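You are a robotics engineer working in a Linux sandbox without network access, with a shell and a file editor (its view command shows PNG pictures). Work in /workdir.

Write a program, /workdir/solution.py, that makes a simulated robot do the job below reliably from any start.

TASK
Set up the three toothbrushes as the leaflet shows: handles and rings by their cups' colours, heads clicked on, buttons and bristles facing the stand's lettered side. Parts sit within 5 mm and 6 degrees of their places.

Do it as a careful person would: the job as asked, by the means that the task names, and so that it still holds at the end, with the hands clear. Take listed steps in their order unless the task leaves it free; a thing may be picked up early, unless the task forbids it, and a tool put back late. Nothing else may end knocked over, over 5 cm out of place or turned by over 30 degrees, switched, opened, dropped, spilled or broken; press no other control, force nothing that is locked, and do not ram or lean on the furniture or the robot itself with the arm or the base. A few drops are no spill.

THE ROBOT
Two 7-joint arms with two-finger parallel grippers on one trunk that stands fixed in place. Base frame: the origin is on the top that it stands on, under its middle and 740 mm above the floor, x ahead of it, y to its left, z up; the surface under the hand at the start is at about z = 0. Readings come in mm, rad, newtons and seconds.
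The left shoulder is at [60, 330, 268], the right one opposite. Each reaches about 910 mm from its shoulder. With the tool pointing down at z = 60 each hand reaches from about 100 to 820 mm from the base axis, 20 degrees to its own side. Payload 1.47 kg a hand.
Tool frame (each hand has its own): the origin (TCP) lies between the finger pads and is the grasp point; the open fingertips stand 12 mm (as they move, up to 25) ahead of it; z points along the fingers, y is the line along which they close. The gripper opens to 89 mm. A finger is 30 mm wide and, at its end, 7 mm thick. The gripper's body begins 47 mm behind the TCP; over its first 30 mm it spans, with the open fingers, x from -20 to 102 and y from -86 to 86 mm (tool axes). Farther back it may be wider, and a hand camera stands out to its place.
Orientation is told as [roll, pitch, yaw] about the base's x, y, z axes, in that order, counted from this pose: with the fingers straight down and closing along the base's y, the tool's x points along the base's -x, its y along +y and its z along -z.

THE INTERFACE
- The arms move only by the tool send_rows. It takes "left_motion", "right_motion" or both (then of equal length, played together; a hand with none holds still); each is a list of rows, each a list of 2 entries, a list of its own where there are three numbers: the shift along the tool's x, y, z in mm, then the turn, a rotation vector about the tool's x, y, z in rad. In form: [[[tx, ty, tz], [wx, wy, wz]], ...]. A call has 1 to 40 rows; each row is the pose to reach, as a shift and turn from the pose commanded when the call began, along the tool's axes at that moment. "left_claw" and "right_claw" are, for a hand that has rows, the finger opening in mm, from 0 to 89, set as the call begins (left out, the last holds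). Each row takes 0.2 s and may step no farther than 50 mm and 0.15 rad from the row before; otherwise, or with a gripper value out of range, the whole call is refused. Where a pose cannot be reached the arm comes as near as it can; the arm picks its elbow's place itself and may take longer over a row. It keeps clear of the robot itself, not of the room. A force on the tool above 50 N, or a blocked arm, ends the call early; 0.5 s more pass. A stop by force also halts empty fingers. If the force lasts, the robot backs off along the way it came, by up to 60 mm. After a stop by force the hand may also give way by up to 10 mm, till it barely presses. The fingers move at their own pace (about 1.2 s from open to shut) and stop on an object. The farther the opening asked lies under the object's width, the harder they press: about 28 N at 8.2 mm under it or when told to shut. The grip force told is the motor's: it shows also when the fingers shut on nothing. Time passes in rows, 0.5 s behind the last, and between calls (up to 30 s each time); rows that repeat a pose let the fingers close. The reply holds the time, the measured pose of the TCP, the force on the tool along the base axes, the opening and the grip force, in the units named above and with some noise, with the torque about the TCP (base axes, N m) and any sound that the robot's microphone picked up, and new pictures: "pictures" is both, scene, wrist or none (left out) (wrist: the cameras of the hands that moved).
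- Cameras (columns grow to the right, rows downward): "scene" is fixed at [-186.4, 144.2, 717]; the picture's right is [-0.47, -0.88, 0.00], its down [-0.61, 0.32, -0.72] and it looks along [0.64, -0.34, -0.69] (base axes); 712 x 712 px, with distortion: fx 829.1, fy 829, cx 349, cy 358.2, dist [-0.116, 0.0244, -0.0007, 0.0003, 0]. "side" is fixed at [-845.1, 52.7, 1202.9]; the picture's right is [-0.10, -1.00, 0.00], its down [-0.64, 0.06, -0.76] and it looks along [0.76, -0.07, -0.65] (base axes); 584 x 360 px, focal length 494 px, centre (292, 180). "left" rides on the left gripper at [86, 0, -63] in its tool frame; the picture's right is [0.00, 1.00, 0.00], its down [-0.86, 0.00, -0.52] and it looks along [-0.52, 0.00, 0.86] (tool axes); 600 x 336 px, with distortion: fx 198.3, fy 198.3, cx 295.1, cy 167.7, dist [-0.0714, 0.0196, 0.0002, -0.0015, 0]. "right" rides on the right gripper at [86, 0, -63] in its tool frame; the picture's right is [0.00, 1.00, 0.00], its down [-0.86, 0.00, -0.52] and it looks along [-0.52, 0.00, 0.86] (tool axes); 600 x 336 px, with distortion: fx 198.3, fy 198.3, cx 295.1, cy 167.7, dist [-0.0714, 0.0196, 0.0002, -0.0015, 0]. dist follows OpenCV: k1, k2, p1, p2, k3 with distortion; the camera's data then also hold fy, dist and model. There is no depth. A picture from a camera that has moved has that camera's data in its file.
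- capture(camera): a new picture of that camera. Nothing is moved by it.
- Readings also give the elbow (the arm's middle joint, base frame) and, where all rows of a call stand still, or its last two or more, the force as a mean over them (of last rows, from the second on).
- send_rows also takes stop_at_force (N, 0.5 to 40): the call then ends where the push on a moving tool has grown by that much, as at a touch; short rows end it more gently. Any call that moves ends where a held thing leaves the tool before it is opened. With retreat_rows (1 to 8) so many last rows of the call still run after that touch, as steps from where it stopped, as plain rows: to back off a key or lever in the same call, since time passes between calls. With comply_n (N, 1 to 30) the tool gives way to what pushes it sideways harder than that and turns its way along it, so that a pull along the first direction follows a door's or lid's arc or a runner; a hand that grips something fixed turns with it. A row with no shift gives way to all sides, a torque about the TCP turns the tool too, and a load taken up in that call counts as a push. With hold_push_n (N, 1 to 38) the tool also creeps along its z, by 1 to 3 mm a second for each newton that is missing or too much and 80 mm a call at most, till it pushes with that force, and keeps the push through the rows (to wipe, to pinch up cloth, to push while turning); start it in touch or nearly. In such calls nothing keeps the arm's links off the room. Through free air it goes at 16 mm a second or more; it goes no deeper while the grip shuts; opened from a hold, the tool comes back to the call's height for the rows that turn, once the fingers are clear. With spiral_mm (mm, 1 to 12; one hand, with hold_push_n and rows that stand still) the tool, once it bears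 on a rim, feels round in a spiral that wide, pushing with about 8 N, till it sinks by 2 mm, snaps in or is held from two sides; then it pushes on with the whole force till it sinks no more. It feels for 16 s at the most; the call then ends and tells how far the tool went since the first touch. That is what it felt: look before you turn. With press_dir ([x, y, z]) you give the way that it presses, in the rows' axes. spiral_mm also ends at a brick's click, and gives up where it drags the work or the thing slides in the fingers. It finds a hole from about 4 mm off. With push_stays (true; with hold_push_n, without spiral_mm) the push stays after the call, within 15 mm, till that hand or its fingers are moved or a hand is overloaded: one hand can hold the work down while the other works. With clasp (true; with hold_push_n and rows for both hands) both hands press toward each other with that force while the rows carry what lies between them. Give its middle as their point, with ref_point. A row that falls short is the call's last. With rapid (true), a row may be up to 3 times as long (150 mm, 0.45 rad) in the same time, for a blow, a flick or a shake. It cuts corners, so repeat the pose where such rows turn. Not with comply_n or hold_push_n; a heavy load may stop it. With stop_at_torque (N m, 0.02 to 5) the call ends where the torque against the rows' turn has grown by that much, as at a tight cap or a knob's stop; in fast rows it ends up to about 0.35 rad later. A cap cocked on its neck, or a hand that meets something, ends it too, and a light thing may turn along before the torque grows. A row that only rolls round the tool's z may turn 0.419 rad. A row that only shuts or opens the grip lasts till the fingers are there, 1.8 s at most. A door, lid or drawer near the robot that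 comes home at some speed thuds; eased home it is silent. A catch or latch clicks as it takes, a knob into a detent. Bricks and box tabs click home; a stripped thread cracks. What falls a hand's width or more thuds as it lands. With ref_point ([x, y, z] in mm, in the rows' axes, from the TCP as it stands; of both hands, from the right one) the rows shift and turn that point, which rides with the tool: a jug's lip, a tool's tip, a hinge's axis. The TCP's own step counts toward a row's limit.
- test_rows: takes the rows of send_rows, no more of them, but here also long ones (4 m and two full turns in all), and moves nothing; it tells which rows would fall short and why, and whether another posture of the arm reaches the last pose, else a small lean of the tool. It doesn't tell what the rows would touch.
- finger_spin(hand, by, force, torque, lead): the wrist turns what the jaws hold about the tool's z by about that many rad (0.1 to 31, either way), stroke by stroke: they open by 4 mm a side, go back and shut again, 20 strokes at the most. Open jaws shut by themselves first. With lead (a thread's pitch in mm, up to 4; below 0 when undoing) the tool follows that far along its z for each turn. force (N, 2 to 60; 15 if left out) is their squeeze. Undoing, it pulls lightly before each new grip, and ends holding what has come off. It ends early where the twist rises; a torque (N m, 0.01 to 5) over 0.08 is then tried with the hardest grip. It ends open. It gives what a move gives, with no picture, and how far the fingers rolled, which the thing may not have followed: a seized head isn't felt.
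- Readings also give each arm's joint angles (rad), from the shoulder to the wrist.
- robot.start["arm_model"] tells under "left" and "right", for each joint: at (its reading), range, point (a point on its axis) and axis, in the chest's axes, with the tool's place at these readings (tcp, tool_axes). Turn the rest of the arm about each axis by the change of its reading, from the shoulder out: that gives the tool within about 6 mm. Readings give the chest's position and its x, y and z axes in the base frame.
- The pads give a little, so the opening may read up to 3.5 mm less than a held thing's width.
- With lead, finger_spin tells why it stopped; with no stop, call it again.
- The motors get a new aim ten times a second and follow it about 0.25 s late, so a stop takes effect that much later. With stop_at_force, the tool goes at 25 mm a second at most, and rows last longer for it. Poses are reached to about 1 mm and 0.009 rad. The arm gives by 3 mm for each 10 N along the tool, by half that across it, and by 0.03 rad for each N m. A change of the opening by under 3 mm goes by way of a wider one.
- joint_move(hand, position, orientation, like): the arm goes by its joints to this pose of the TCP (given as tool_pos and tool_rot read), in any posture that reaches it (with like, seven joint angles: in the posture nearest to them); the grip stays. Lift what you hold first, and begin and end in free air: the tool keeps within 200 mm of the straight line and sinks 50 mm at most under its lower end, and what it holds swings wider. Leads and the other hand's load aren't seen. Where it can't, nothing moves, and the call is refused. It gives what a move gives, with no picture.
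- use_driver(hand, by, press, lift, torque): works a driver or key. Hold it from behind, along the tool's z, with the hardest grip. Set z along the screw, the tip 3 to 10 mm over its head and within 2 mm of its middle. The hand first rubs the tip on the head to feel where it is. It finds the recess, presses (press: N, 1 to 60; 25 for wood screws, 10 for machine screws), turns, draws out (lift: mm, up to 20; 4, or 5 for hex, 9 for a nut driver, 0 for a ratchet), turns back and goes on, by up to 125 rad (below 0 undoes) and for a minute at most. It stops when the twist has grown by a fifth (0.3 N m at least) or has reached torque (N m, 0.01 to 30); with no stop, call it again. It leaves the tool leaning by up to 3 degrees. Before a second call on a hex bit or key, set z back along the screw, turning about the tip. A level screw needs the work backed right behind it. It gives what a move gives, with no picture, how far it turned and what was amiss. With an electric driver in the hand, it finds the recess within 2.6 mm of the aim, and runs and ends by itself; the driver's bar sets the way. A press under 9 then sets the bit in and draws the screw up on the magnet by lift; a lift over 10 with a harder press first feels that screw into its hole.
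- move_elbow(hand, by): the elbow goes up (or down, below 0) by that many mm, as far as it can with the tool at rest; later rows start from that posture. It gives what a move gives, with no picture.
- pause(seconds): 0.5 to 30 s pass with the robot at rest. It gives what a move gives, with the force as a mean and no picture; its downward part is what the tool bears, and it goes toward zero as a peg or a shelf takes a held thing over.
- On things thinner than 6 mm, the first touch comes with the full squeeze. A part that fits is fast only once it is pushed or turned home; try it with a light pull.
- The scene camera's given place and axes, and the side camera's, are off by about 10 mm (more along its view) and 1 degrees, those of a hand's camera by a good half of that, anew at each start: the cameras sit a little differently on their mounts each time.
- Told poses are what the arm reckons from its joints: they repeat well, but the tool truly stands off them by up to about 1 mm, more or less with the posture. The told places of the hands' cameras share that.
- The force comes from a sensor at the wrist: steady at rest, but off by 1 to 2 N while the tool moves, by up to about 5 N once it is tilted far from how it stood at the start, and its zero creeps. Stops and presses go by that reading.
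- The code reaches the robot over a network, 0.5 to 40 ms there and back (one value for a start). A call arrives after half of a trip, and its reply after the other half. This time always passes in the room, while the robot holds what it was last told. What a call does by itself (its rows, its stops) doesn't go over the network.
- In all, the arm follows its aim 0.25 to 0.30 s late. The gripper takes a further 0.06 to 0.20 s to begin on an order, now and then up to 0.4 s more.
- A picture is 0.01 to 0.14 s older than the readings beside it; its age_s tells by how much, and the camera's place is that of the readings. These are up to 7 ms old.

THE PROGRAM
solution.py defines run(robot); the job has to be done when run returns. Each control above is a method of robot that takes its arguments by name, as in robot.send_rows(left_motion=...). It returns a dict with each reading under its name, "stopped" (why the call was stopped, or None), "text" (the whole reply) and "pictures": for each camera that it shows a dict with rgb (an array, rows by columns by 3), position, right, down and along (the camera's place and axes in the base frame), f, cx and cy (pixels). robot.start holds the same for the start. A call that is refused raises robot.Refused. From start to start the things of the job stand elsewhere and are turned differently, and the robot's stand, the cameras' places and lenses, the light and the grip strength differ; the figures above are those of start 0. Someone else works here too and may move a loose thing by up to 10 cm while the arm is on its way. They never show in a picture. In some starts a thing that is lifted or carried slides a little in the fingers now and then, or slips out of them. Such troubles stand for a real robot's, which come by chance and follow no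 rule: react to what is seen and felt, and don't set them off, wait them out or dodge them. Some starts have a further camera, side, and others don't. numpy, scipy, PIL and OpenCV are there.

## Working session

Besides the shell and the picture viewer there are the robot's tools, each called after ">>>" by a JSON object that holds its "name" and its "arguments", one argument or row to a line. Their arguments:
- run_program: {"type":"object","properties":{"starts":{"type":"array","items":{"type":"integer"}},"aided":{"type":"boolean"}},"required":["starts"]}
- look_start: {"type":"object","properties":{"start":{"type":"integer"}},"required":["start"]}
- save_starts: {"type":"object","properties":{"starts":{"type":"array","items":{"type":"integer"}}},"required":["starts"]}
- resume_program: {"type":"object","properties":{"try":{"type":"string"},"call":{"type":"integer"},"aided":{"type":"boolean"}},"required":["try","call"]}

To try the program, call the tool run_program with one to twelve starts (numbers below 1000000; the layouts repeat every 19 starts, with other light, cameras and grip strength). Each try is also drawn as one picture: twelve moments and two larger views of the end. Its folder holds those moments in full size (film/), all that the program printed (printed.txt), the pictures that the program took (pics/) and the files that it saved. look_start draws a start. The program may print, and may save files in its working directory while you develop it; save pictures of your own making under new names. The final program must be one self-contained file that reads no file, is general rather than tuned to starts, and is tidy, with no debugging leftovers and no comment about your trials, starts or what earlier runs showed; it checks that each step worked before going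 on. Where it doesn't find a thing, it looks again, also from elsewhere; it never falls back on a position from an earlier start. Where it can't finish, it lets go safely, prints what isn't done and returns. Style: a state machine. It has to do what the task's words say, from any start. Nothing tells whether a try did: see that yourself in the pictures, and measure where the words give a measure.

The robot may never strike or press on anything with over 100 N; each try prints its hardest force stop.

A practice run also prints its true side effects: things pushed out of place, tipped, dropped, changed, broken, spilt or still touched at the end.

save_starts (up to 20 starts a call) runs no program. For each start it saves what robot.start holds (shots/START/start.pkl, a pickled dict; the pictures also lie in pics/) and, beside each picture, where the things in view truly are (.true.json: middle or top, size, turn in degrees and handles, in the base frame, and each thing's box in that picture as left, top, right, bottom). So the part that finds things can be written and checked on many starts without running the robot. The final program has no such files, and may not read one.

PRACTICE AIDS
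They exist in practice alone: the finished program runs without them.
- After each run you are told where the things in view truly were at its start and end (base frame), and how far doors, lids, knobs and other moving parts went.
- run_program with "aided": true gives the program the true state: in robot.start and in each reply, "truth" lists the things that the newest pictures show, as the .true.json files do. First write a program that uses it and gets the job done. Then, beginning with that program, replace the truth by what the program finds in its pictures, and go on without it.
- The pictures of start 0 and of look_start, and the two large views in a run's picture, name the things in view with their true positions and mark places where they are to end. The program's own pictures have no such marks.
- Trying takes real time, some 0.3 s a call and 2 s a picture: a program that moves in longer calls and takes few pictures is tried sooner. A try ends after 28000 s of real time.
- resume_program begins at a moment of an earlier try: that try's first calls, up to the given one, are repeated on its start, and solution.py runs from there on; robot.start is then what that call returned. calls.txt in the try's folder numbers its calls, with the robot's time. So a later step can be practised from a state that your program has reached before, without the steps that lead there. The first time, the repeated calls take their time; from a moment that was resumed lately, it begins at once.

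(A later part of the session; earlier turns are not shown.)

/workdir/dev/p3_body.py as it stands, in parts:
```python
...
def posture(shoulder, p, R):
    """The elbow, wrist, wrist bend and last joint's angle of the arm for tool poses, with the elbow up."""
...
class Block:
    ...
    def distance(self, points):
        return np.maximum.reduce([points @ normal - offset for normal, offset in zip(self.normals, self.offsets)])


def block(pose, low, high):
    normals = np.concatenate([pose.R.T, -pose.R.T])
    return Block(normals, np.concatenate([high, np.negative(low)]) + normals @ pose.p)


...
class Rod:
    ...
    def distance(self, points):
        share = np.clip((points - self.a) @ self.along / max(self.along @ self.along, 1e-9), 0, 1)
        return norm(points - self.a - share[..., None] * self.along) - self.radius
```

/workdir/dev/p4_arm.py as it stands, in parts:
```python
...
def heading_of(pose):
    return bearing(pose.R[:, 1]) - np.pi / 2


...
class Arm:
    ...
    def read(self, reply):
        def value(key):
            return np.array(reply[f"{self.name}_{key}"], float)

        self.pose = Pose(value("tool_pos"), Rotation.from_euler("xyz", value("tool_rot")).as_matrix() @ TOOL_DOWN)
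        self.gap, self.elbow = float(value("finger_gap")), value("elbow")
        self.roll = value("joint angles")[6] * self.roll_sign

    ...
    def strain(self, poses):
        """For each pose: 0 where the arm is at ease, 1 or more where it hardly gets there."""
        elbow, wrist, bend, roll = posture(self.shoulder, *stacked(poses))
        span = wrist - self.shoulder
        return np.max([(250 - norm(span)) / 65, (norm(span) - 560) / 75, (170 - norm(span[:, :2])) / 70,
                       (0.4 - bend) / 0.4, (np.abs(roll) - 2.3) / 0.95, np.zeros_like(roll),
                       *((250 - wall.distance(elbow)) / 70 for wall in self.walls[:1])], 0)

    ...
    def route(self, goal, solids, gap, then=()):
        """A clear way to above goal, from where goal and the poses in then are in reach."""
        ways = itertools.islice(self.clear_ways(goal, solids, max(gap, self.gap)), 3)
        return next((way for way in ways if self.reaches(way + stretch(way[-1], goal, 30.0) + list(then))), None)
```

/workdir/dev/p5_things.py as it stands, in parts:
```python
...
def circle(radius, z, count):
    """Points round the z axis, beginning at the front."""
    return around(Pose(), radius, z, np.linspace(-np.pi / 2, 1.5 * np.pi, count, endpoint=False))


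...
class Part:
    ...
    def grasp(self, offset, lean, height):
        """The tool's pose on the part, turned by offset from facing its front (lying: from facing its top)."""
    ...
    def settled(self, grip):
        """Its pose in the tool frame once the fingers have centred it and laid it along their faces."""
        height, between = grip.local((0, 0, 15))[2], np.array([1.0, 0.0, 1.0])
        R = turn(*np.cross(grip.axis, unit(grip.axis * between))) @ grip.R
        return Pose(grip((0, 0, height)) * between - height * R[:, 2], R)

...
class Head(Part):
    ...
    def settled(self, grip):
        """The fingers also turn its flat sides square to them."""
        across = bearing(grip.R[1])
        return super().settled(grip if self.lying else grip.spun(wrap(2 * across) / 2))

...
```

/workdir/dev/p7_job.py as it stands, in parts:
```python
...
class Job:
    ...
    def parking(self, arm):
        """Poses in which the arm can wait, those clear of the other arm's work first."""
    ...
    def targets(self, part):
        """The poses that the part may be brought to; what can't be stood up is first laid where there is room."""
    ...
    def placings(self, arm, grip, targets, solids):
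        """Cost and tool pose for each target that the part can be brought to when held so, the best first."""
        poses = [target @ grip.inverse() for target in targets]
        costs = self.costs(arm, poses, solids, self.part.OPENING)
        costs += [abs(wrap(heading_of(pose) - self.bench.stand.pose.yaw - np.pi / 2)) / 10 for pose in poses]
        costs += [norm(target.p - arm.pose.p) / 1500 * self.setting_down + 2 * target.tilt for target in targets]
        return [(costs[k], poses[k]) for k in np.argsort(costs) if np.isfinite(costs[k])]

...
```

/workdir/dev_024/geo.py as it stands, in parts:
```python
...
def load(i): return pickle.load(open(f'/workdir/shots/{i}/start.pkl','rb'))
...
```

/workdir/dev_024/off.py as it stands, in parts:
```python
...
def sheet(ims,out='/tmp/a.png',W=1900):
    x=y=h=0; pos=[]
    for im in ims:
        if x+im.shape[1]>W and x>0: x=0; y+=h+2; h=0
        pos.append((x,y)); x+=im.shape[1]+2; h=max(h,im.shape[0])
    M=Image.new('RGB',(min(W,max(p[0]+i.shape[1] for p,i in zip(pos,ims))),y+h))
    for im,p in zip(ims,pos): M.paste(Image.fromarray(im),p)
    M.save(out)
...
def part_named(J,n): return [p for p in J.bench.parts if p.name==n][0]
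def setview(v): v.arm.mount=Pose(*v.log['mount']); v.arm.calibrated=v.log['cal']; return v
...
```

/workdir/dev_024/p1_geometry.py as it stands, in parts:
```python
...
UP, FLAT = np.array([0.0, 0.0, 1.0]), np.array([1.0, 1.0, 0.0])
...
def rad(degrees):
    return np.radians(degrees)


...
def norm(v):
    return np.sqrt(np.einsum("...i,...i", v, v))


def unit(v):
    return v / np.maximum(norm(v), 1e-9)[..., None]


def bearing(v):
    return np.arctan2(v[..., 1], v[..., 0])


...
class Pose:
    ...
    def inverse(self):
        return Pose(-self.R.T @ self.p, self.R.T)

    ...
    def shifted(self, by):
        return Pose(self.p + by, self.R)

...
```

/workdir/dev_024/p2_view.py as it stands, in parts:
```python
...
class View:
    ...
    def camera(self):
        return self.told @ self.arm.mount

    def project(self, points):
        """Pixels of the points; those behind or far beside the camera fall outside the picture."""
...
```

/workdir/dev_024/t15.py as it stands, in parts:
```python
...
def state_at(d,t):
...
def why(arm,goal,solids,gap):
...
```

```bash
cd /workdir && cat dev/off.py && cat > /tmp/a29.py <<'EOF'
exec(open('/workdir/dev/t15.py').read())
J,V,last=state_at('runs/025_start29',259.5)
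for a in J.arms: a.walls=J.bench.walls[:3]; print(a.name,a.pose.p,np.degrees(heading_of(a.pose)),a.roll,a.shoulder)
part=J.part; arm=J.arm
g=part.grasp(rad(-40),rad(-12),130)
arm.load=part; arm.grip=part.settled(g.inverse()@part.pose); part.pose=None; arm.gap=25
solids=J.solids(arm)
pl=J.placings(arm,arm.grip,J.targets(part),solids); print(pl)
goal=pl[0][1].shifted(42*UP)
why(arm,goal,solids,25)
print([type(s).__name__ for s in solids])
import pickle
W=pickle.load(open('runs/025_start29/why.pkl','rb')); print(len(W)); 
for w in W[:3]: print(w[0],w[1],w[2])
EOF
python3 /tmp/a29.py
```

```text
import sys, json, glob, pickle, os
from PIL import Image
_here=os.path.dirname(__file__)
for _f in sorted(glob.glob(_here+'/p[0-9]_*.py')): exec(open(_f).read(),globals())
if 'finger_boxes' not in globals(): exec(open(_here+'/tmp_fing.py').read(),globals())
NOM=Pose([86,0,-63.2],np.column_stack([[0,1,0],[-.8559,0,-.5171],[-.5171,0,.8559]]))
class FakeArm:
    def __init__(s,name='x'): s.mount=Pose(); s.calibrated=False; s.balance=np.ones(3); s.name=name
def rawview(path,arm,gap):
    c=json.load(open(path+'.json')); c['rgb']=cv2.imread(path+'.png')[:,:,::-1].copy()
    arm.pose=Pose(c['position'],np.column_stack([c[k] for k in ('right','down','along')]))@NOM.inverse(); arm.gap=gap
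    v=View(c,arm); v.path=path; return v
def draw(view,edges,scale=4,pad=12,box=None,reach=2):
    px=view.project(np.concatenate([e.points for e in edges])) if edges else np.zeros((0,2))
    if box is None:
        ok=(px>0).all(1)&(px<np.array([600,336])).all(1); q=px[ok] if ok.any() else np.array([[300,168.]])
        lo=np.maximum(q.min(0)-pad,0).astype(int); hi=np.minimum(q.max(0)+pad,np.array([600,336])).astype(int)
    else: lo=np.array(box[:2]); hi=np.array(box[2:])
    im=cv2.resize(np.clip(view.rgb[lo[1]:hi[1],lo[0]:hi[0]],0,255).astype(np.uint8),None,fx=scale,fy=scale,interpolation=cv2.INTER_CUBIC)
    if edges:
        t,n,w=find_edges(view,edges,reach)
        for p,q,ww in zip(px,t,w):
            good=ww>0 and norm(p-q)<.9
            cv2.circle(im,tuple(np.round(((p-lo+.5)*scale-.5)*4).astype(int)),5,(0,255,0) if good else ((0,0,255) if np.isnan(ww) else (255,0,0)),-1,cv2.LINE_AA,2)
    return im
def sheet(ims,out='/tmp/a.png',W=1900):
    x=y=h=0; pos=[]
    for im in ims:
        if x+im.shape[1]>W and x>0: x=0; y+=h+2; h=0
        pos.append((x,y)); x+=im.shape[1]+2; h=max(h,im.shape[0])
    M=Image.new('RGB',(min(W,max(p[0]+i.shape[1] for p,i in zip(pos,ims))),y+h))
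    for im,p in zip(ims,pos): M.paste(Image.fromarray(im),p)
    M.save(out)
np.set_printoptions(precision=2,suppress=True,linewidth=170)

def survey_views(d):
    arms={n:FakeArm(n) for n in ('left','right')}
    P=[f[:-4] for f in sorted(glob.glob(d+'/pics/*.png')) if '000_' not in f]
    return [rawview(p,arms[p.split('_')[-1]],88.8) for p in P]
def truth(i):
    T={}
    for f in glob.glob(f'/workdir/shots/{i%19}/pics/*.true.json'):
        for t in json.load(open(f))['things']: T[(t['name'],tuple(t['centre']))]=t
    return list(T.values())

class FakeRobot:
    class Refused(Exception): pass
    def __init__(s,i): s.start=pickle.load(open(f'/workdir/shots/{i%19}/start.pkl','rb'))
    def test_rows(s,**k): return {'text':'every row is in reach'}
def load_run(d):
    """Job + views of a shim run."""
    i=int(d.rstrip('/').split('start')[-1]); J=Job(FakeRobot(i)); L=pickle.load(open(d+'/log.pkl','rb'))
    P=[f[:-4] for f in sorted(glob.glob(d+'/pics/*.png'),key=lambda f:int(os.path.basename(f).split('_')[0])) if not os.path.basename(f).startswith('000_')]
    arms={a.name:a for a in J.arms}; V=[]
    for p,l in zip(P,L):
        a=arms[l['arm']]; c=json.load(open(p+'.json')); c['rgb']=cv2.imread(p+'.png')[:,:,::-1].copy()
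        a.pose=a.command=Pose(*l['tool']); a.gap=l['gap']; a.mount=Pose(*l['mount']); a.calibrated=l['cal']
        v=View(c,a); v.log=l; v.path=p; v.k=len(V); V.append(v)
    return J,V
def restore(J,v):
    l=v.log; b=J.bench
    if l['stand']: b.stand.pose=Pose(*l['stand'][:2]); b.stand.order=l['stand'][2]
    for p in b.parts: p.pose=Pose(*l['parts'][p.name]) if p.name in l['parts'] else None
def part_named(J,n): return [p for p in J.bench.parts if p.name==n][0]
def setview(v): v.arm.mount=Pose(*v.log['mount']); v.arm.calibrated=v.log['cal']; return v
def table(i):
    T={t['name']:np.array(t['centre'],float)*(1,1,0) for t in truth(i)}
    return upright(T['pink toothbrush handle'],bearing(T['teal toothbrush handle']-T['yellow toothbrush handle'])-np.pi/2)
def startview(i,k):
    c=pickle.load(open(f'/workdir/shots/{i}/start.pkl','rb'))['pictures'][k]; a=FakeArm(); a.pose=Pose(); a.gap=0; return View(c,a)
def scatter(x,y,c,title,W=620,H=400):
    im=np.full((H,W,3),255,np.uint8); x0,x1,y0,y1=x.min(),x.max(),y.min(),y.max()
    X=lambda v:int(45+(v-x0)/(x1-x0+1e-9)*(W-60)); Y=lambda v:int(H-25-(v-y0)/(y1-y0+1e-9)*(H-50))
    for v in np.linspace(x0,x1,7): cv2.line(im,(X(v),20),(X(v),H-25),(225,225,225)); cv2.putText(im,f"{v:.3g}",(X(v)-15,H-8),0,.4,(0,0,0))
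    for v in np.linspace(y0,y1,7): cv2.line(im,(45,Y(v)),(W-15,Y(v)),(225,225,225)); cv2.putText(im,f"{v:.3g}",(2,Y(v)+4),0,.4,(0,0,0))
    for a,b,k in zip(x,y,c): cv2.circle(im,(X(a),Y(b)),2,(220,0,0) if k else (0,0,220),-1)
    cv2.putText(im,title,(200,14),0,.5,(0,0,0)); return im
left [345.8 165.3 300. ] -95.5693602278213 -1.962 [ 60.  330.1 268. ]
right [113.2 162.8 180.5] 15.665523496313039 -2.18 [  60.  -329.9  268. ]
[(np.float64(0.1938747759244453), <__main__.Pose object at 0x7fa205ada8d0>)]
ends [16.47  6.  ] strain [0.   0.34] spins [-25.12] roll -2.18 [-2.13 -2.62]
180 0 strain 0.34 clear -8.8 15 Handle yellow handle 11 16
180 70 strain 0.34 clear -64.7 26 Rod  5 18
180 -70 strain 0.34 clear 6.0 14 Block  17 18
260 0 strain 0.34 clear -43.4 25 Rod  2 20
260 70 strain 0.34 clear -64.7 26 Rod  7 22
260 -70 strain 0.34 clear -43.4 25 Rod  2 22
300 0 strain 0.34 clear -50.9 25 Rod  2 23
300 70 strain 0.34 clear -59.6 26 Rod  8 25
300 -70 strain 0.34 clear -50.9 25 Rod  2 25
345 0 strain 0.34 clear -48.6 25 Rod  3 26
345 70 strain 0.34 clear -51.4 26 Rod  10 28
345 -70 strain 0.34 clear -48.6 25 Rod  3 28
['Block', 'Block', 'Block', 'Block', 'Block', 'Rod', 'Rod', 'Rod', 'Block', 'Block', 'Block', 'Block', 'Block', 'Block', 'Block', 'Handle', 'Handle', 'Ring', 'Ring', 'Ring', 'Head', 'Head', 'Head', 'Rod', 'Rod', 'Rod', 'Rod', 'Rod']
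0
```

```bash
cd /workdir && grep -v '^\.\.\.\.' runs/025_start31/printed.txt | cut -c1-170 | awk '/slipped|fell/{f=1} f' | head -75
```

```text
place (head for the teal handle): something fell
[680s/1064] recover head for the teal handle
[687s/1070] search head for the teal handle
    find [60, 61, 62] [ 569.2 -361.8    8.1] err [-2.8 -0.8 -0.3] yaw -15.2 tilt 90.6/92
[705s/1096] inspect teal ring
    #63 teal handle IN_CUP+ a=0.86 d=[ 0.1 -0.1  0. ] err [-1.2  0.1 -0.1] yaw 0.6 tilt 0.4/0
    seated True right askew [-1.3] False
[714s/1104] locate head for the teal handle
    #64 head for the tea LYING x1 a=1.00 at [ 570.2 -361.6    8.2] err [-1.8 -0.6 -0.3] yaw -16.2 tilt 90.4/92
    #65 head for the tea LYING x2 a=1.00 at [ 570.1 -361.8    8. ] err [-1.8 -0.8 -0.4] yaw -15.4 tilt 91.5/92
[735s/1131] pick head for the teal handle
pick (head for the teal handle): no hand can get at it
[735s/1131] recover head for the teal handle
[742s/1137] inspect teal ring
    #66 teal handle IN_CUP+ a=0.85 d=[ 0.1 -0.1 -0. ] err [-0.9 -0.  -0.1] yaw 0.9 tilt 0.4/0
    seated True right askew [-1.0] False
[746s/1142] locate head for the teal handle
[746s/1142] pick head for the teal handle
pick (head for the teal handle): no hand can get at it
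[746s/1143] recover head for the teal handle
[753s/1148] inspect teal ring
    #67 teal handle IN_CUP+ a=0.85 d=[-0.1  0.1 -0. ] err [-1.2 -0.  -0.1] yaw 1.5 tilt 0.4/0
    seated True right askew [-0.4] False
[756s/1152] locate head for the teal handle
[756s/1152] pick head for the teal handle
pick (head for the teal handle): no hand can get at it
[756s/1153] recover head for the teal handle
[763s/1159] inspect teal ring
    #68 teal handle IN_CUP+ a=0.85 d=[ 0. -0. -0.] err [-1.1  0.2 -0.1] yaw 2.2 tilt 0.4/0
    seated True right askew [0.2] False
[766s/1163] locate head for the teal handle
[766s/1163] pick head for the teal handle
pick (head for the teal handle): no hand can get at it
[766s/1163] recover head for the teal handle
[773s/1169] inspect teal ring
    #69 teal handle IN_CUP+ a=0.86 d=[ 0.  0. -0.] err [-1.   0.1 -0.1] yaw 2.0 tilt 0.4/0
    seated True right askew [0.1] False
[775s/1173] locate head for the teal handle
[775s/1173] pick head for the teal handle
pick (head for the teal handle): no hand can get at it
[775s/1173] recover head for the teal handle
[782s/1179] inspect teal ring
    #70 teal handle IN_CUP+ a=0.86 d=[ 0. -0. -0.] err [-1.   0.1 -0.1] yaw 1.8 tilt 0.4/0
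    seated True right askew [-0.2] False
[785s/1183] locate head for the teal handle
[785s/1183] pick head for the teal handle
pick (head for the teal handle): no hand can get at it
[785s/1183] recover head for the teal handle
[792s/1189] inspect teal ring
    #71 teal handle IN_CUP+ a=0.86 d=[ 0.  0. -0.] err [-0.9  0.1 -0.1] yaw 1.7 tilt 0.4/0
    seated True right askew [-0.2] False
[795s/1192] locate head for the teal handle
[795s/1192] pick head for the teal handle
pick (head for the teal handle): no hand can get at it
[795s/1193] recover head for the teal handle
[802s/1198] inspect teal ring
    #72 teal handle IN_CUP+ a=0.85 d=[ 0. -0. -0.] err [-1.   0.  -0.1] yaw 1.4 tilt 0.4/0
    seated True right askew [-0.4] False
[804s/1203] locate head for the teal handle
[804s/1203] pick head for the teal handle
pick (head for the teal handle): no hand can get at it
[804s/1203] recover head for the teal handle
[811s/1209] inspect teal ring
    #73 teal handle IN_CUP+ a=0.85 d=[-0.  0. -0.] err [-1.2  0.  -0.1] yaw 1.5 tilt 0.4/0
    seated True right askew [-0.5] False
[814s/1213] locate head for the teal handle
[814s/1213] pick head for the teal handle
pick (head for the teal handle): no hand can get at it
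[814s/1213] recover head for the teal handle
[821s/1219] inspect teal ring
    #74 teal handle IN_CUP+ a=0.86 d=[-0.   0.1 -0. ] err [-1.1  0.1 -0.1] yaw 1.5 tilt 0.4/0
    seated True right askew [-0.5] False
[824s/1223] locate head for the teal handle
[824s/1223] pick head for the teal handle
pick (head for the teal handle): no hand can get at it
```

```bash
cd /workdir && grep -v '^\.\.\.\.' runs/025_start24/printed.txt | cut -c1-170 | head -80; python3 - <<'EOF'
import json,glob
seen=set()
for f in glob.glob('/workdir/shots/12/pics/*.true.json'):
    for t in json.load(open(f))['things']:
        k=(t['name'],tuple(t['centre']))
        if k not in seen and 'toothbrush' not in t['name'] and 'ring' not in t['name']: seen.add(k); print({a:b for a,b in t.items() if a!='box'})
EOF
```

```text
[0s/0] survey 
[30s/46] calibrate 
    mount left [2.2 6.3 4.6] [0.6 0.5 0.3]
    mount right [  1.5  -0.7 -13.9] [0.  0.1 0.1]
    stand [ 286.  -102.9    0. ] 16.5 ('pink', 'yellow', 'teal')
    parts [177, 98, 5] [123, 152, 5] [83, 194, 5] [212, 35, 0] [207, -259, 0] [129, -170, 0] [496, -219, 12] [539, -261, 12] [452, -179, 12]
[96s/222] locate yellow handle
    #14 yellow handle STANDING a=1.00 d=[-0.3  2.6  0. ] err [-0.6  0.7  0.1] yaw 25.0 tilt 0.5/0
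    #14 yellow handle STANDING+ a=1.00 d=[-1.   0.5  0. ] err [-0.9  0.9  0.1] yaw 3.0 tilt 0.9/0
[148s/265] pick yellow handle
    hover left [-20. -12.] 130.0 roll 2.05 unreachable 0
    #15 yellow handle STANDING a=0.90 d=[0.1 0.5 0. ] err [-0.6  1.1  0.2] yaw 3.0 tilt 1.1/0
    #15 yellow handle STANDING+ a=0.91 d=[-0.3  0.5  0.1] err [-0.8  1.3  0.2] yaw 4.6 tilt 1.4/0
[164s/285] carry yellow handle
    #16 yellow handle GRIPPED+ a=0.94 d=[0.2 0.7 0. ] err [-0.5 -0.6  0.2] yaw 2.0 tilt 0.5/1
    grip [-0.7 -0.2 -0.2] [ 0.3 -0.2 -2.3] err [-0.5 -0.6  0.2] yaw 2.0 tilt 0.5/1
[171s/298] place yellow handle
    #17 yellow handle GRIPPED+ a=0.73 d=[-0.1  0.4  0. ] err [ 0.2 -0.5  0.1] yaw 1.1 tilt 0.4/1
    grip [-0.4  0.1 -0.1] [ 0.2  0.  -1.3] err [ 0.2 -0.5  0.1] yaw 1.1 tilt 0.4/1
    push True [-0.   0.1  0.2] gap 23.6
[192s/331] inspect yellow handle
    #18 yellow handle IN_CUP a=0.85 d=[0.1 0.1 0. ] err [ 0.2 -0.   0. ] yaw 1.3 tilt 0.4/0
    #18 yellow handle IN_CUP+ a=0.88 d=[ 0.  -0.1  0. ] err [ 0.2 -0.1  0. ] yaw 0.2 tilt 0.4/0
    seated True left askew [-1.1, -1.1] True
[195s/336] locate pink handle
    #19 pink handle STANDING a=1.00 d=[ 4.  -1.3  0. ] err [0.1 1.6 0.1] yaw -30.0 tilt 0.5/0
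    #19 pink handle STANDING+ a=1.00 d=[-0.3  0.5  0. ] err [0.1 1.7 0.1] yaw -14.9 tilt 0.8/0
locate (pink handle): no hand can look at it
[206s/352] recover pink handle
[214s/361] search pink handle
    find [] False
    find [] False
    find [20, 21] [124.7 151.4  88. ] err [-2.3  3.4 -0. ] yaw -30.0 tilt 0.3/0
[227s/380] locate pink handle
    #22 pink handle STANDING a=1.00 d=[ 2.1 -1.1  0. ] err [0.3 1.6 0. ] yaw -30.1 tilt 0.7/0
    #22 pink handle STANDING+ a=0.90 d=[-0.7  0.5  0. ] err [0.  1.7 0. ] yaw -18.9 tilt 1.1/0
[238s/397] pick pink handle
    hover right [40. 24.] 130.0 roll 2.48 unreachable 0
    #23 pink handle STANDING a=0.98 d=[-0.6 -1.7  0.1] err [-0.8  0.3  0.1] yaw -18.8 tilt 0.8/0
    #23 pink handle STANDING+ a=0.99 d=[ 0.2 -1.8  0.1] err [-0.7 -0.7  0.2] yaw -0.7 tilt 0.4/0
[266s/434] locate pink handle
[266s/434] pick pink handle
    hover left [-90. -24.] 130.0 roll 2.5 unreachable 0
    #24 pink handle STANDING a=1.00 d=[0.1 2.7 0. ] err [-0.1  1.4  0.3] yaw -0.8 tilt 0.9/0
[293s/463] carry pink handle
carry (pink handle): it slipped out of the fingers
[294s/465] recover pink handle
[302s/474] search pink handle
    find [25, 26, 27] [60.3 60.3 55. ] err [-1.7 -0.7  1. ] yaw -20.1 tilt 59.6/58
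[334s/519] locate pink handle
    #28 pink handle LYING x1 a=0.83 at [65.6 63.2 58. ] err [3.6 2.2 4. ] yaw -18.7 tilt 57.5/59
    #29 pink handle LYING x2 a=0.76 at [60.9 59.  56.2] err [-1.1 -2.   2.2] yaw -19.8 tilt 60.3/59
[348s/539] pick pink handle
pick (pink handle): no hand can get at it
[358s/555] recover pink handle
[365s/561] locate pink handle
[365s/561] pick pink handle
pick (pink handle): no hand can get at it
[370s/571] recover pink handle
[377s/577] locate pink handle
[377s/577] pick pink handle
pick (pink handle): no hand can get at it
[383s/586] recover pink handle
[389s/592] locate pink handle
[389s/592] pick pink handle
pick (pink handle): no hand can get at it
[395s/601] recover pink handle
[401s/609] locate pink handle
[401s/609] pick pink handle
pick (pink handle): no hand can get at it
[407s/617] recover pink handle
[413s/624] locate pink handle
[413s/624] pick pink handle
pick (pink handle): no hand can get at it
[418s/631] recover pink handle
[425s/638] locate pink handle
[425s/638] pick pink handle
pick (pink handle): no hand can get at it
[430s/648] recover pink handle
[437s/654] locate pink handle
{'name': 'charging stand', 'centre': [458.0, -207.0, 17.0], 'size': [230.0, 80.0, 34.0], 'yaw': -67.0, 'tilt': 0, 'foot_top_z': [0.0, 34.0]}
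{'name': 'brush head', 'centre': [592.0, -319.0, 52.0], 'size': [16.0, 19.0, 79.0], 'yaw': -65.0, 'tilt': 0, 'foot_top_z': [12.0, 91.0]}
{'name': 'brush head', 'centre': [636.0, -362.0, 52.0], 'size': [16.0, 19.0, 79.0], 'yaw': -30.0, 'tilt': 0, 'foot_top_z': [12.0, 91.0]}
{'name': 'brush head', 'centre': [678.0, -405.0, 52.0], 'size': [16.0, 19.0, 79.0], 'yaw': -10.0, 'tilt': 0, 'foot_top_z': [12.0, 91.0]}
{'name': 'leaflet', 'centre': [639.0, -93.0, 133.0], 'size': [420.0, 193.0, 265.0], 'yaw': -49.0, 'tilt': 0, 'foot_top_z': [0.0, 265.0]}
```

```bash
cd /workdir && cat > /tmp/a31.py <<'EOF'
exec(open('/workdir/dev/t15.py').read())
def boxedges(b):
    # corners of a Block made by block()
    n,o=b.normals,b.offsets
    C=np.array([[np.linalg.solve(n[[i,j,k]],o[[i,j,k]]) for i,j in ((0,1),(3,1),(3,4),(0,4))] for k in (2,5)])
    return C
def overlay(J,v,box=None,scale=3):
    im=cv2.resize(np.clip(v.rgb,0,255).astype(np.uint8),None,fx=scale,fy=scale,interpolation=cv2.INTER_CUBIC)
    for r in J.bench.racks:
        for C in boxedges(r):
            P=np.concatenate([np.linspace(C[i],C[(i+1)%4],40) for i in range(4)])
            for q in v.project(P):
                if np.isfinite(q).all() and abs(q).max()<2000: cv2.circle(im,tuple(((q+.5)*scale).astype(int)),1,(255,0,0),-1)
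    return im[box[1]*scale:box[3]*scale,box[0]*scale:box[2]*scale] if box else im
if __name__=='__main__':
  J,V,last=state_at('runs/025_start31',735)
  for r in J.bench.racks: C=boxedges(r)[0]; print(C.mean(0),norm(C[1]-C[0]),norm(C[2]-C[1]),np.degrees(bearing(C[1]-C[0])))
  ims=[overlay(J,setview(V[k]),(150,60,450,336)) for k in (64,65)]
  J2,V2,last=state_at('runs/025_start24',348)
  ims+=[overlay(J2,setview(V2[k]),(100,0,500,336),2) for k in (28,29)]
  sheet(ims)
EOF
python3 /tmp/a31.py
```

```text
[258.84  15.9   24.  ] 57.72462844848634 217.49328613281247 -133.15239334106448
[ 636. -363.   24.] 46.66904067993163 182.43353271484372 -135.0
```

View /tmp/a.png

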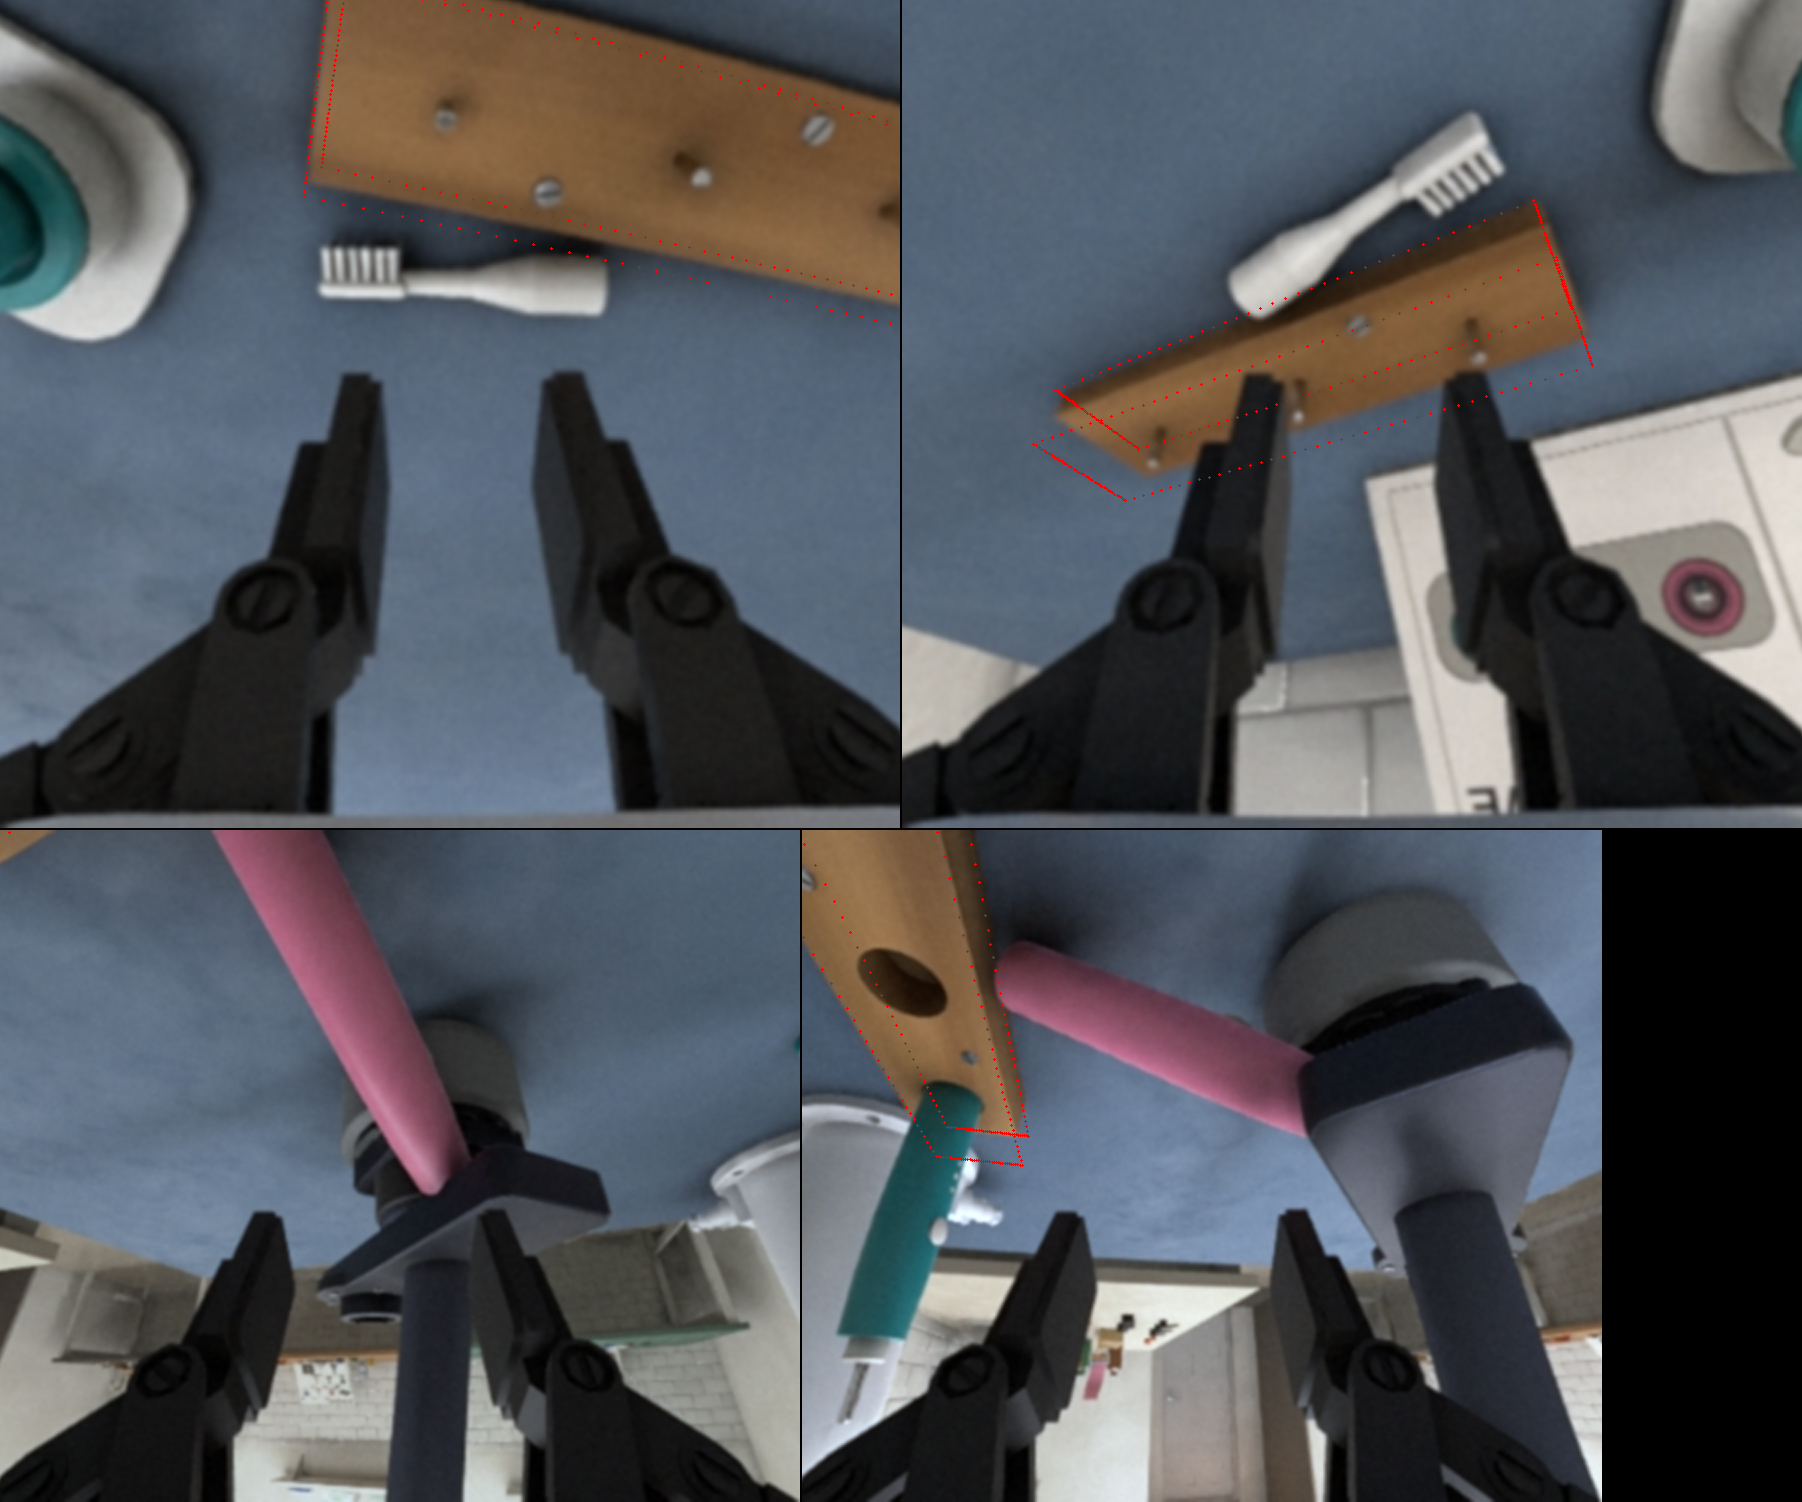

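```bash
cd /workdir && cat dev/p1_geometry.py | sed -n 1,101p; cat > /tmp/b.py <<'EOF'
exec(open('/tmp/a31.py').read().replace("__name__=='__main__'","False"))
J,V,last=state_at('runs/025_start24',348)
def ray(v,px):
    from scipy.optimize import least_squares
    r=least_squares(lambda x:v.project(v.camera(np.array([[x[0],x[1],1.]])*100))[0]-px,[0,0.]).x
    return v.camera.p, unit(v.camera.R@np.array([*r,1]))
v=setview(V[29])
for z in (100,110,120,130,140,150):
    out=[]
    for px in ((351.5,149),(484,109),(462,212),(398,214)):
        o,d=ray(v,np.array(px)); out.append((o+d*(z-o[2])/d[2]).round())
    print(z,*out)
v=setview(V[28])
for z in (100,110,120,130,140,150):
    out=[]
    for px in ((335,175),(403.5,192),(260,229)):
        o,d=ray(v,np.array(px)); out.append((o+d*(z-o[2])/d[2]).round())
    print(z,*out)
EOF
python3 /tmp/b.py
```

```text
import itertools
from enum import Enum, auto

import cv2
import numpy as np
from scipy.spatial.transform import Rotation

UP, FLAT = np.array([0.0, 0.0, 1.0]), np.array([1.0, 1.0, 0.0])
TOOL_DOWN = np.diag([-1.0, 1.0, -1.0])
COLOURS = ("yellow", "pink", "teal")


# ----------------------------------------------------------------------------
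# Geometry (mm and rad, base frame unless said otherwise)
# ----------------------------------------------------------------------------

def rad(degrees):
    return np.radians(degrees)


def wrap(angle):
    return (angle + np.pi) % (2 * np.pi) - np.pi


def norm(v):
    return np.sqrt(np.einsum("...i,...i", v, v))


def unit(v):
    return v / np.maximum(norm(v), 1e-9)[..., None]


def bearing(v):
    return np.arctan2(v[..., 1], v[..., 0])


def level(angle):
    """The level unit vector with this bearing."""
    return np.stack([np.cos(angle), np.sin(angle), np.zeros_like(angle, float)], -1)


def turn(x, y, z):
    """The matrix of a rotation vector."""
    return cv2.Rodrigues(np.array([x, y, z], float))[0]


def aim(heading, lean=0.0):
    """Tool axes with the camera looking along heading and the fingers tipped that way by lean."""
    return turn(0, 0, heading) @ turn(0, -lean, 0) @ TOOL_DOWN


def lattice(*axes):
    """Every combination of the given coordinates, one to a row."""
    return np.stack(np.meshgrid(*axes, indexing="ij"), -1).reshape(-1, len(axes)).astype(float)


class Pose:
    """A place p and axes R (columns); calling it maps its own points to the outer frame."""

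    def __init__(self, p=(0, 0, 0), R=None):
        self.p = np.array(p, float)
        self.R = np.eye(3) if R is None else R

    def __call__(self, points):
        return np.asarray(points, float) @ self.R.T + self.p

    def __matmul__(self, other):
        return Pose(self(other.p), self.R @ other.R)

    def inverse(self):
        return Pose(-self.R.T @ self.p, self.R.T)

    def local(self, points):
        return (np.asarray(points, float) - self.p) @ self.R

    def shifted(self, by):
        return Pose(self.p + by, self.R)

    def nudged(self, step, pivot=0.0):
        """Shifted and turned along its own axes, about a point on its z."""
        R = turn(*step[3:6])
        return self @ Pose(step[:3] + pivot * (UP - R[:, 2]), R)

    def spun(self, angle):
        return Pose(self.p, self.R @ turn(0, 0, angle))

    @property
    def axis(self):
        return self.R[:, 2]

    @property
    def tilt(self):
        return np.arccos(np.clip(self.R[2, 2], -1, 1))

    @property
    def yaw(self):
        return bearing(self.R[:, 0])


def upright(p, yaw=0.0):
    return Pose(p, turn(0, 0, yaw))
100 [ 61.  28. 100.] [ 60. -30. 100.] [-130.  -43.  100.] [-90.  22. 100.]
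110 [ 76.  25. 110.] [ 75. -23. 110.] [-82. -34. 110.] [-49.  20. 110.]
120 [ 91.  22. 120.] [ 90. -16. 120.] [-35. -25. 120.] [ -9.  18. 120.]
130 [106.  19. 130.] [106. -10. 130.] [ 13. -16. 130.] [ 32.  16. 130.]
140 [121.  15. 140.] [121.  -3. 140.] [ 60.  -7. 140.] [ 73.  14. 140.]
150 [136.  12. 150.] [136.   4. 150.] [108.   2. 150.] [114.  11. 150.]
100 [ 64.  31. 100.] [ 63. -36. 100.] [-102.   26.  100.]
110 [ 80.  43. 110.] [ 79. -12. 110.] [-57.  39. 110.]
120 [ 95.  56. 120.] [ 95.  13. 120.] [-12.  53. 120.]
130 [111.  69. 130.] [110.  38. 130.] [ 33.  67. 130.]
140 [126.  82. 140.] [126.  63. 140.] [ 78.  81. 140.]
150 [141.  95. 150.] [141.  88. 150.] [123.  94. 150.]
```

```bash
cd /workdir && cat > /tmp/a29.py <<'EOF'
exec(open('/workdir/dev/t15.py').read())
J,V,last=state_at('runs/025_start29',244)
for a in J.arms: a.walls=J.bench.walls[:3]; print(a.name,a.pose.p,np.degrees(heading_of(a.pose)),a.roll,a.shoulder)
J.part=part_named(J,'teal handle'); arm=J.arms[0]
work=[J.arms[1].shoulder,J.bench.stand.pose.p,J.part.pose.p]
lanes=[Rod(a*FLAT,b*FLAT,0) for a,b in itertools.combinations_with_replacement(work,2)]
P=J.parking(arm)
for w in J.bench.walls: print(w.normals,w.offsets)
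for p in P[:14]:
    e,w,_,_=posture(arm.shoulder,p.p,p.R)
    d=lambda q:min(l.distance(q*FLAT) for l in lanes).round()
    print(p.p.round(),round(np.degrees(bearing(p.p-arm.shoulder))),'hand',d(p.p),'wrist',d(w),'elbow',d(e),e.round(),'strain',arm.strain([p]),[round(float(x.distance(e))) for x in arm.walls],bool(arm.route(p,J.solids(arm),52)))
EOF
python3 /tmp/a29.py
```

```text
left [345.8 165.3 300. ] -95.5693602278213 -1.962 [ 60.  330.1 268. ]
right [300.5 -30.  203. ] 10.427488096761204 -2.292 [  60.  -329.9  268. ]
[[-0.71 -0.71 -0.  ]] [-524.57]
[[ 0.71 -0.71 -0.  ]] [-443.05]
[[-0.71  0.71  0.  ]] [-1037.02]
[[-0.71 -0.71 -0.  ]
 [-0.5  -0.5  -0.71]] [-344.57 -738.62]
[346. 165. 300.] -30 hand 177.0 wrist 152.0 elbow 255.0 [-24. 379. 549.] strain [0.] [274, 158, 1322] True
[346. 165. 300.] -30 hand 176.0 wrist 152.0 elbow 255.0 [-24. 379. 549.] strain [0.] [274, 158, 1322] True
[346. 165. 300.] -30 hand 176.0 wrist 152.0 elbow 255.0 [-24. 379. 549.] strain [0.] [274, 158, 1322] True
[313. 118. 300.] -40 hand 121.0 wrist 109.0 elbow 262.0 [-14. 393. 549.] strain [0.] [257, 155, 1325] True
[313. 118. 300.] -40 hand 121.0 wrist 109.0 elbow 262.0 [-14. 393. 549.] strain [0.] [257, 155, 1325] True
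[346. 165. 300.] -30 hand 176.0 wrist 152.0 elbow 255.0 [-24. 379. 549.] strain [0.] [274, 158, 1322] True
[272.  77. 300.] -50 hand 63.0 wrist 65.0 elbow 267.0 [ -2. 405. 549.] strain [0.14] [240, 155, 1325] False
[313. 118. 300.] -40 hand 121.0 wrist 109.0 elbow 262.0 [-14. 393. 549.] strain [0.] [257, 155, 1325] False
[272.  77. 300.] -50 hand 63.0 wrist 65.0 elbow 267.0 [ -2. 405. 549.] strain [0.14] [240, 155, 1325] False
[173.  20. 300.] -70 hand 49.0 wrist 22.0 elbow 272.0 [ 27. 421. 549.] strain [0.6] [208, 164, 1316] False
[173.  20. 300.] -70 hand 49.0 wrist 22.0 elbow 272.0 [ 27. 421. 549.] strain [0.6] [208, 164, 1316] False
[173.  20. 300.] -70 hand 49.0 wrist 22.0 elbow 272.0 [ 27. 421. 549.] strain [0.6] [208, 164, 1316] False
[225.  44. 300.] -60 hand 6.0 wrist 21.0 elbow 271.0 [ 11. 414. 549.] strain [0.38] [224, 158, 1322] False
[272.  77. 300.] -50 hand 63.0 wrist 65.0 elbow 267.0 [ -2. 405. 549.] strain [0.14] [240, 155, 1325] False
```

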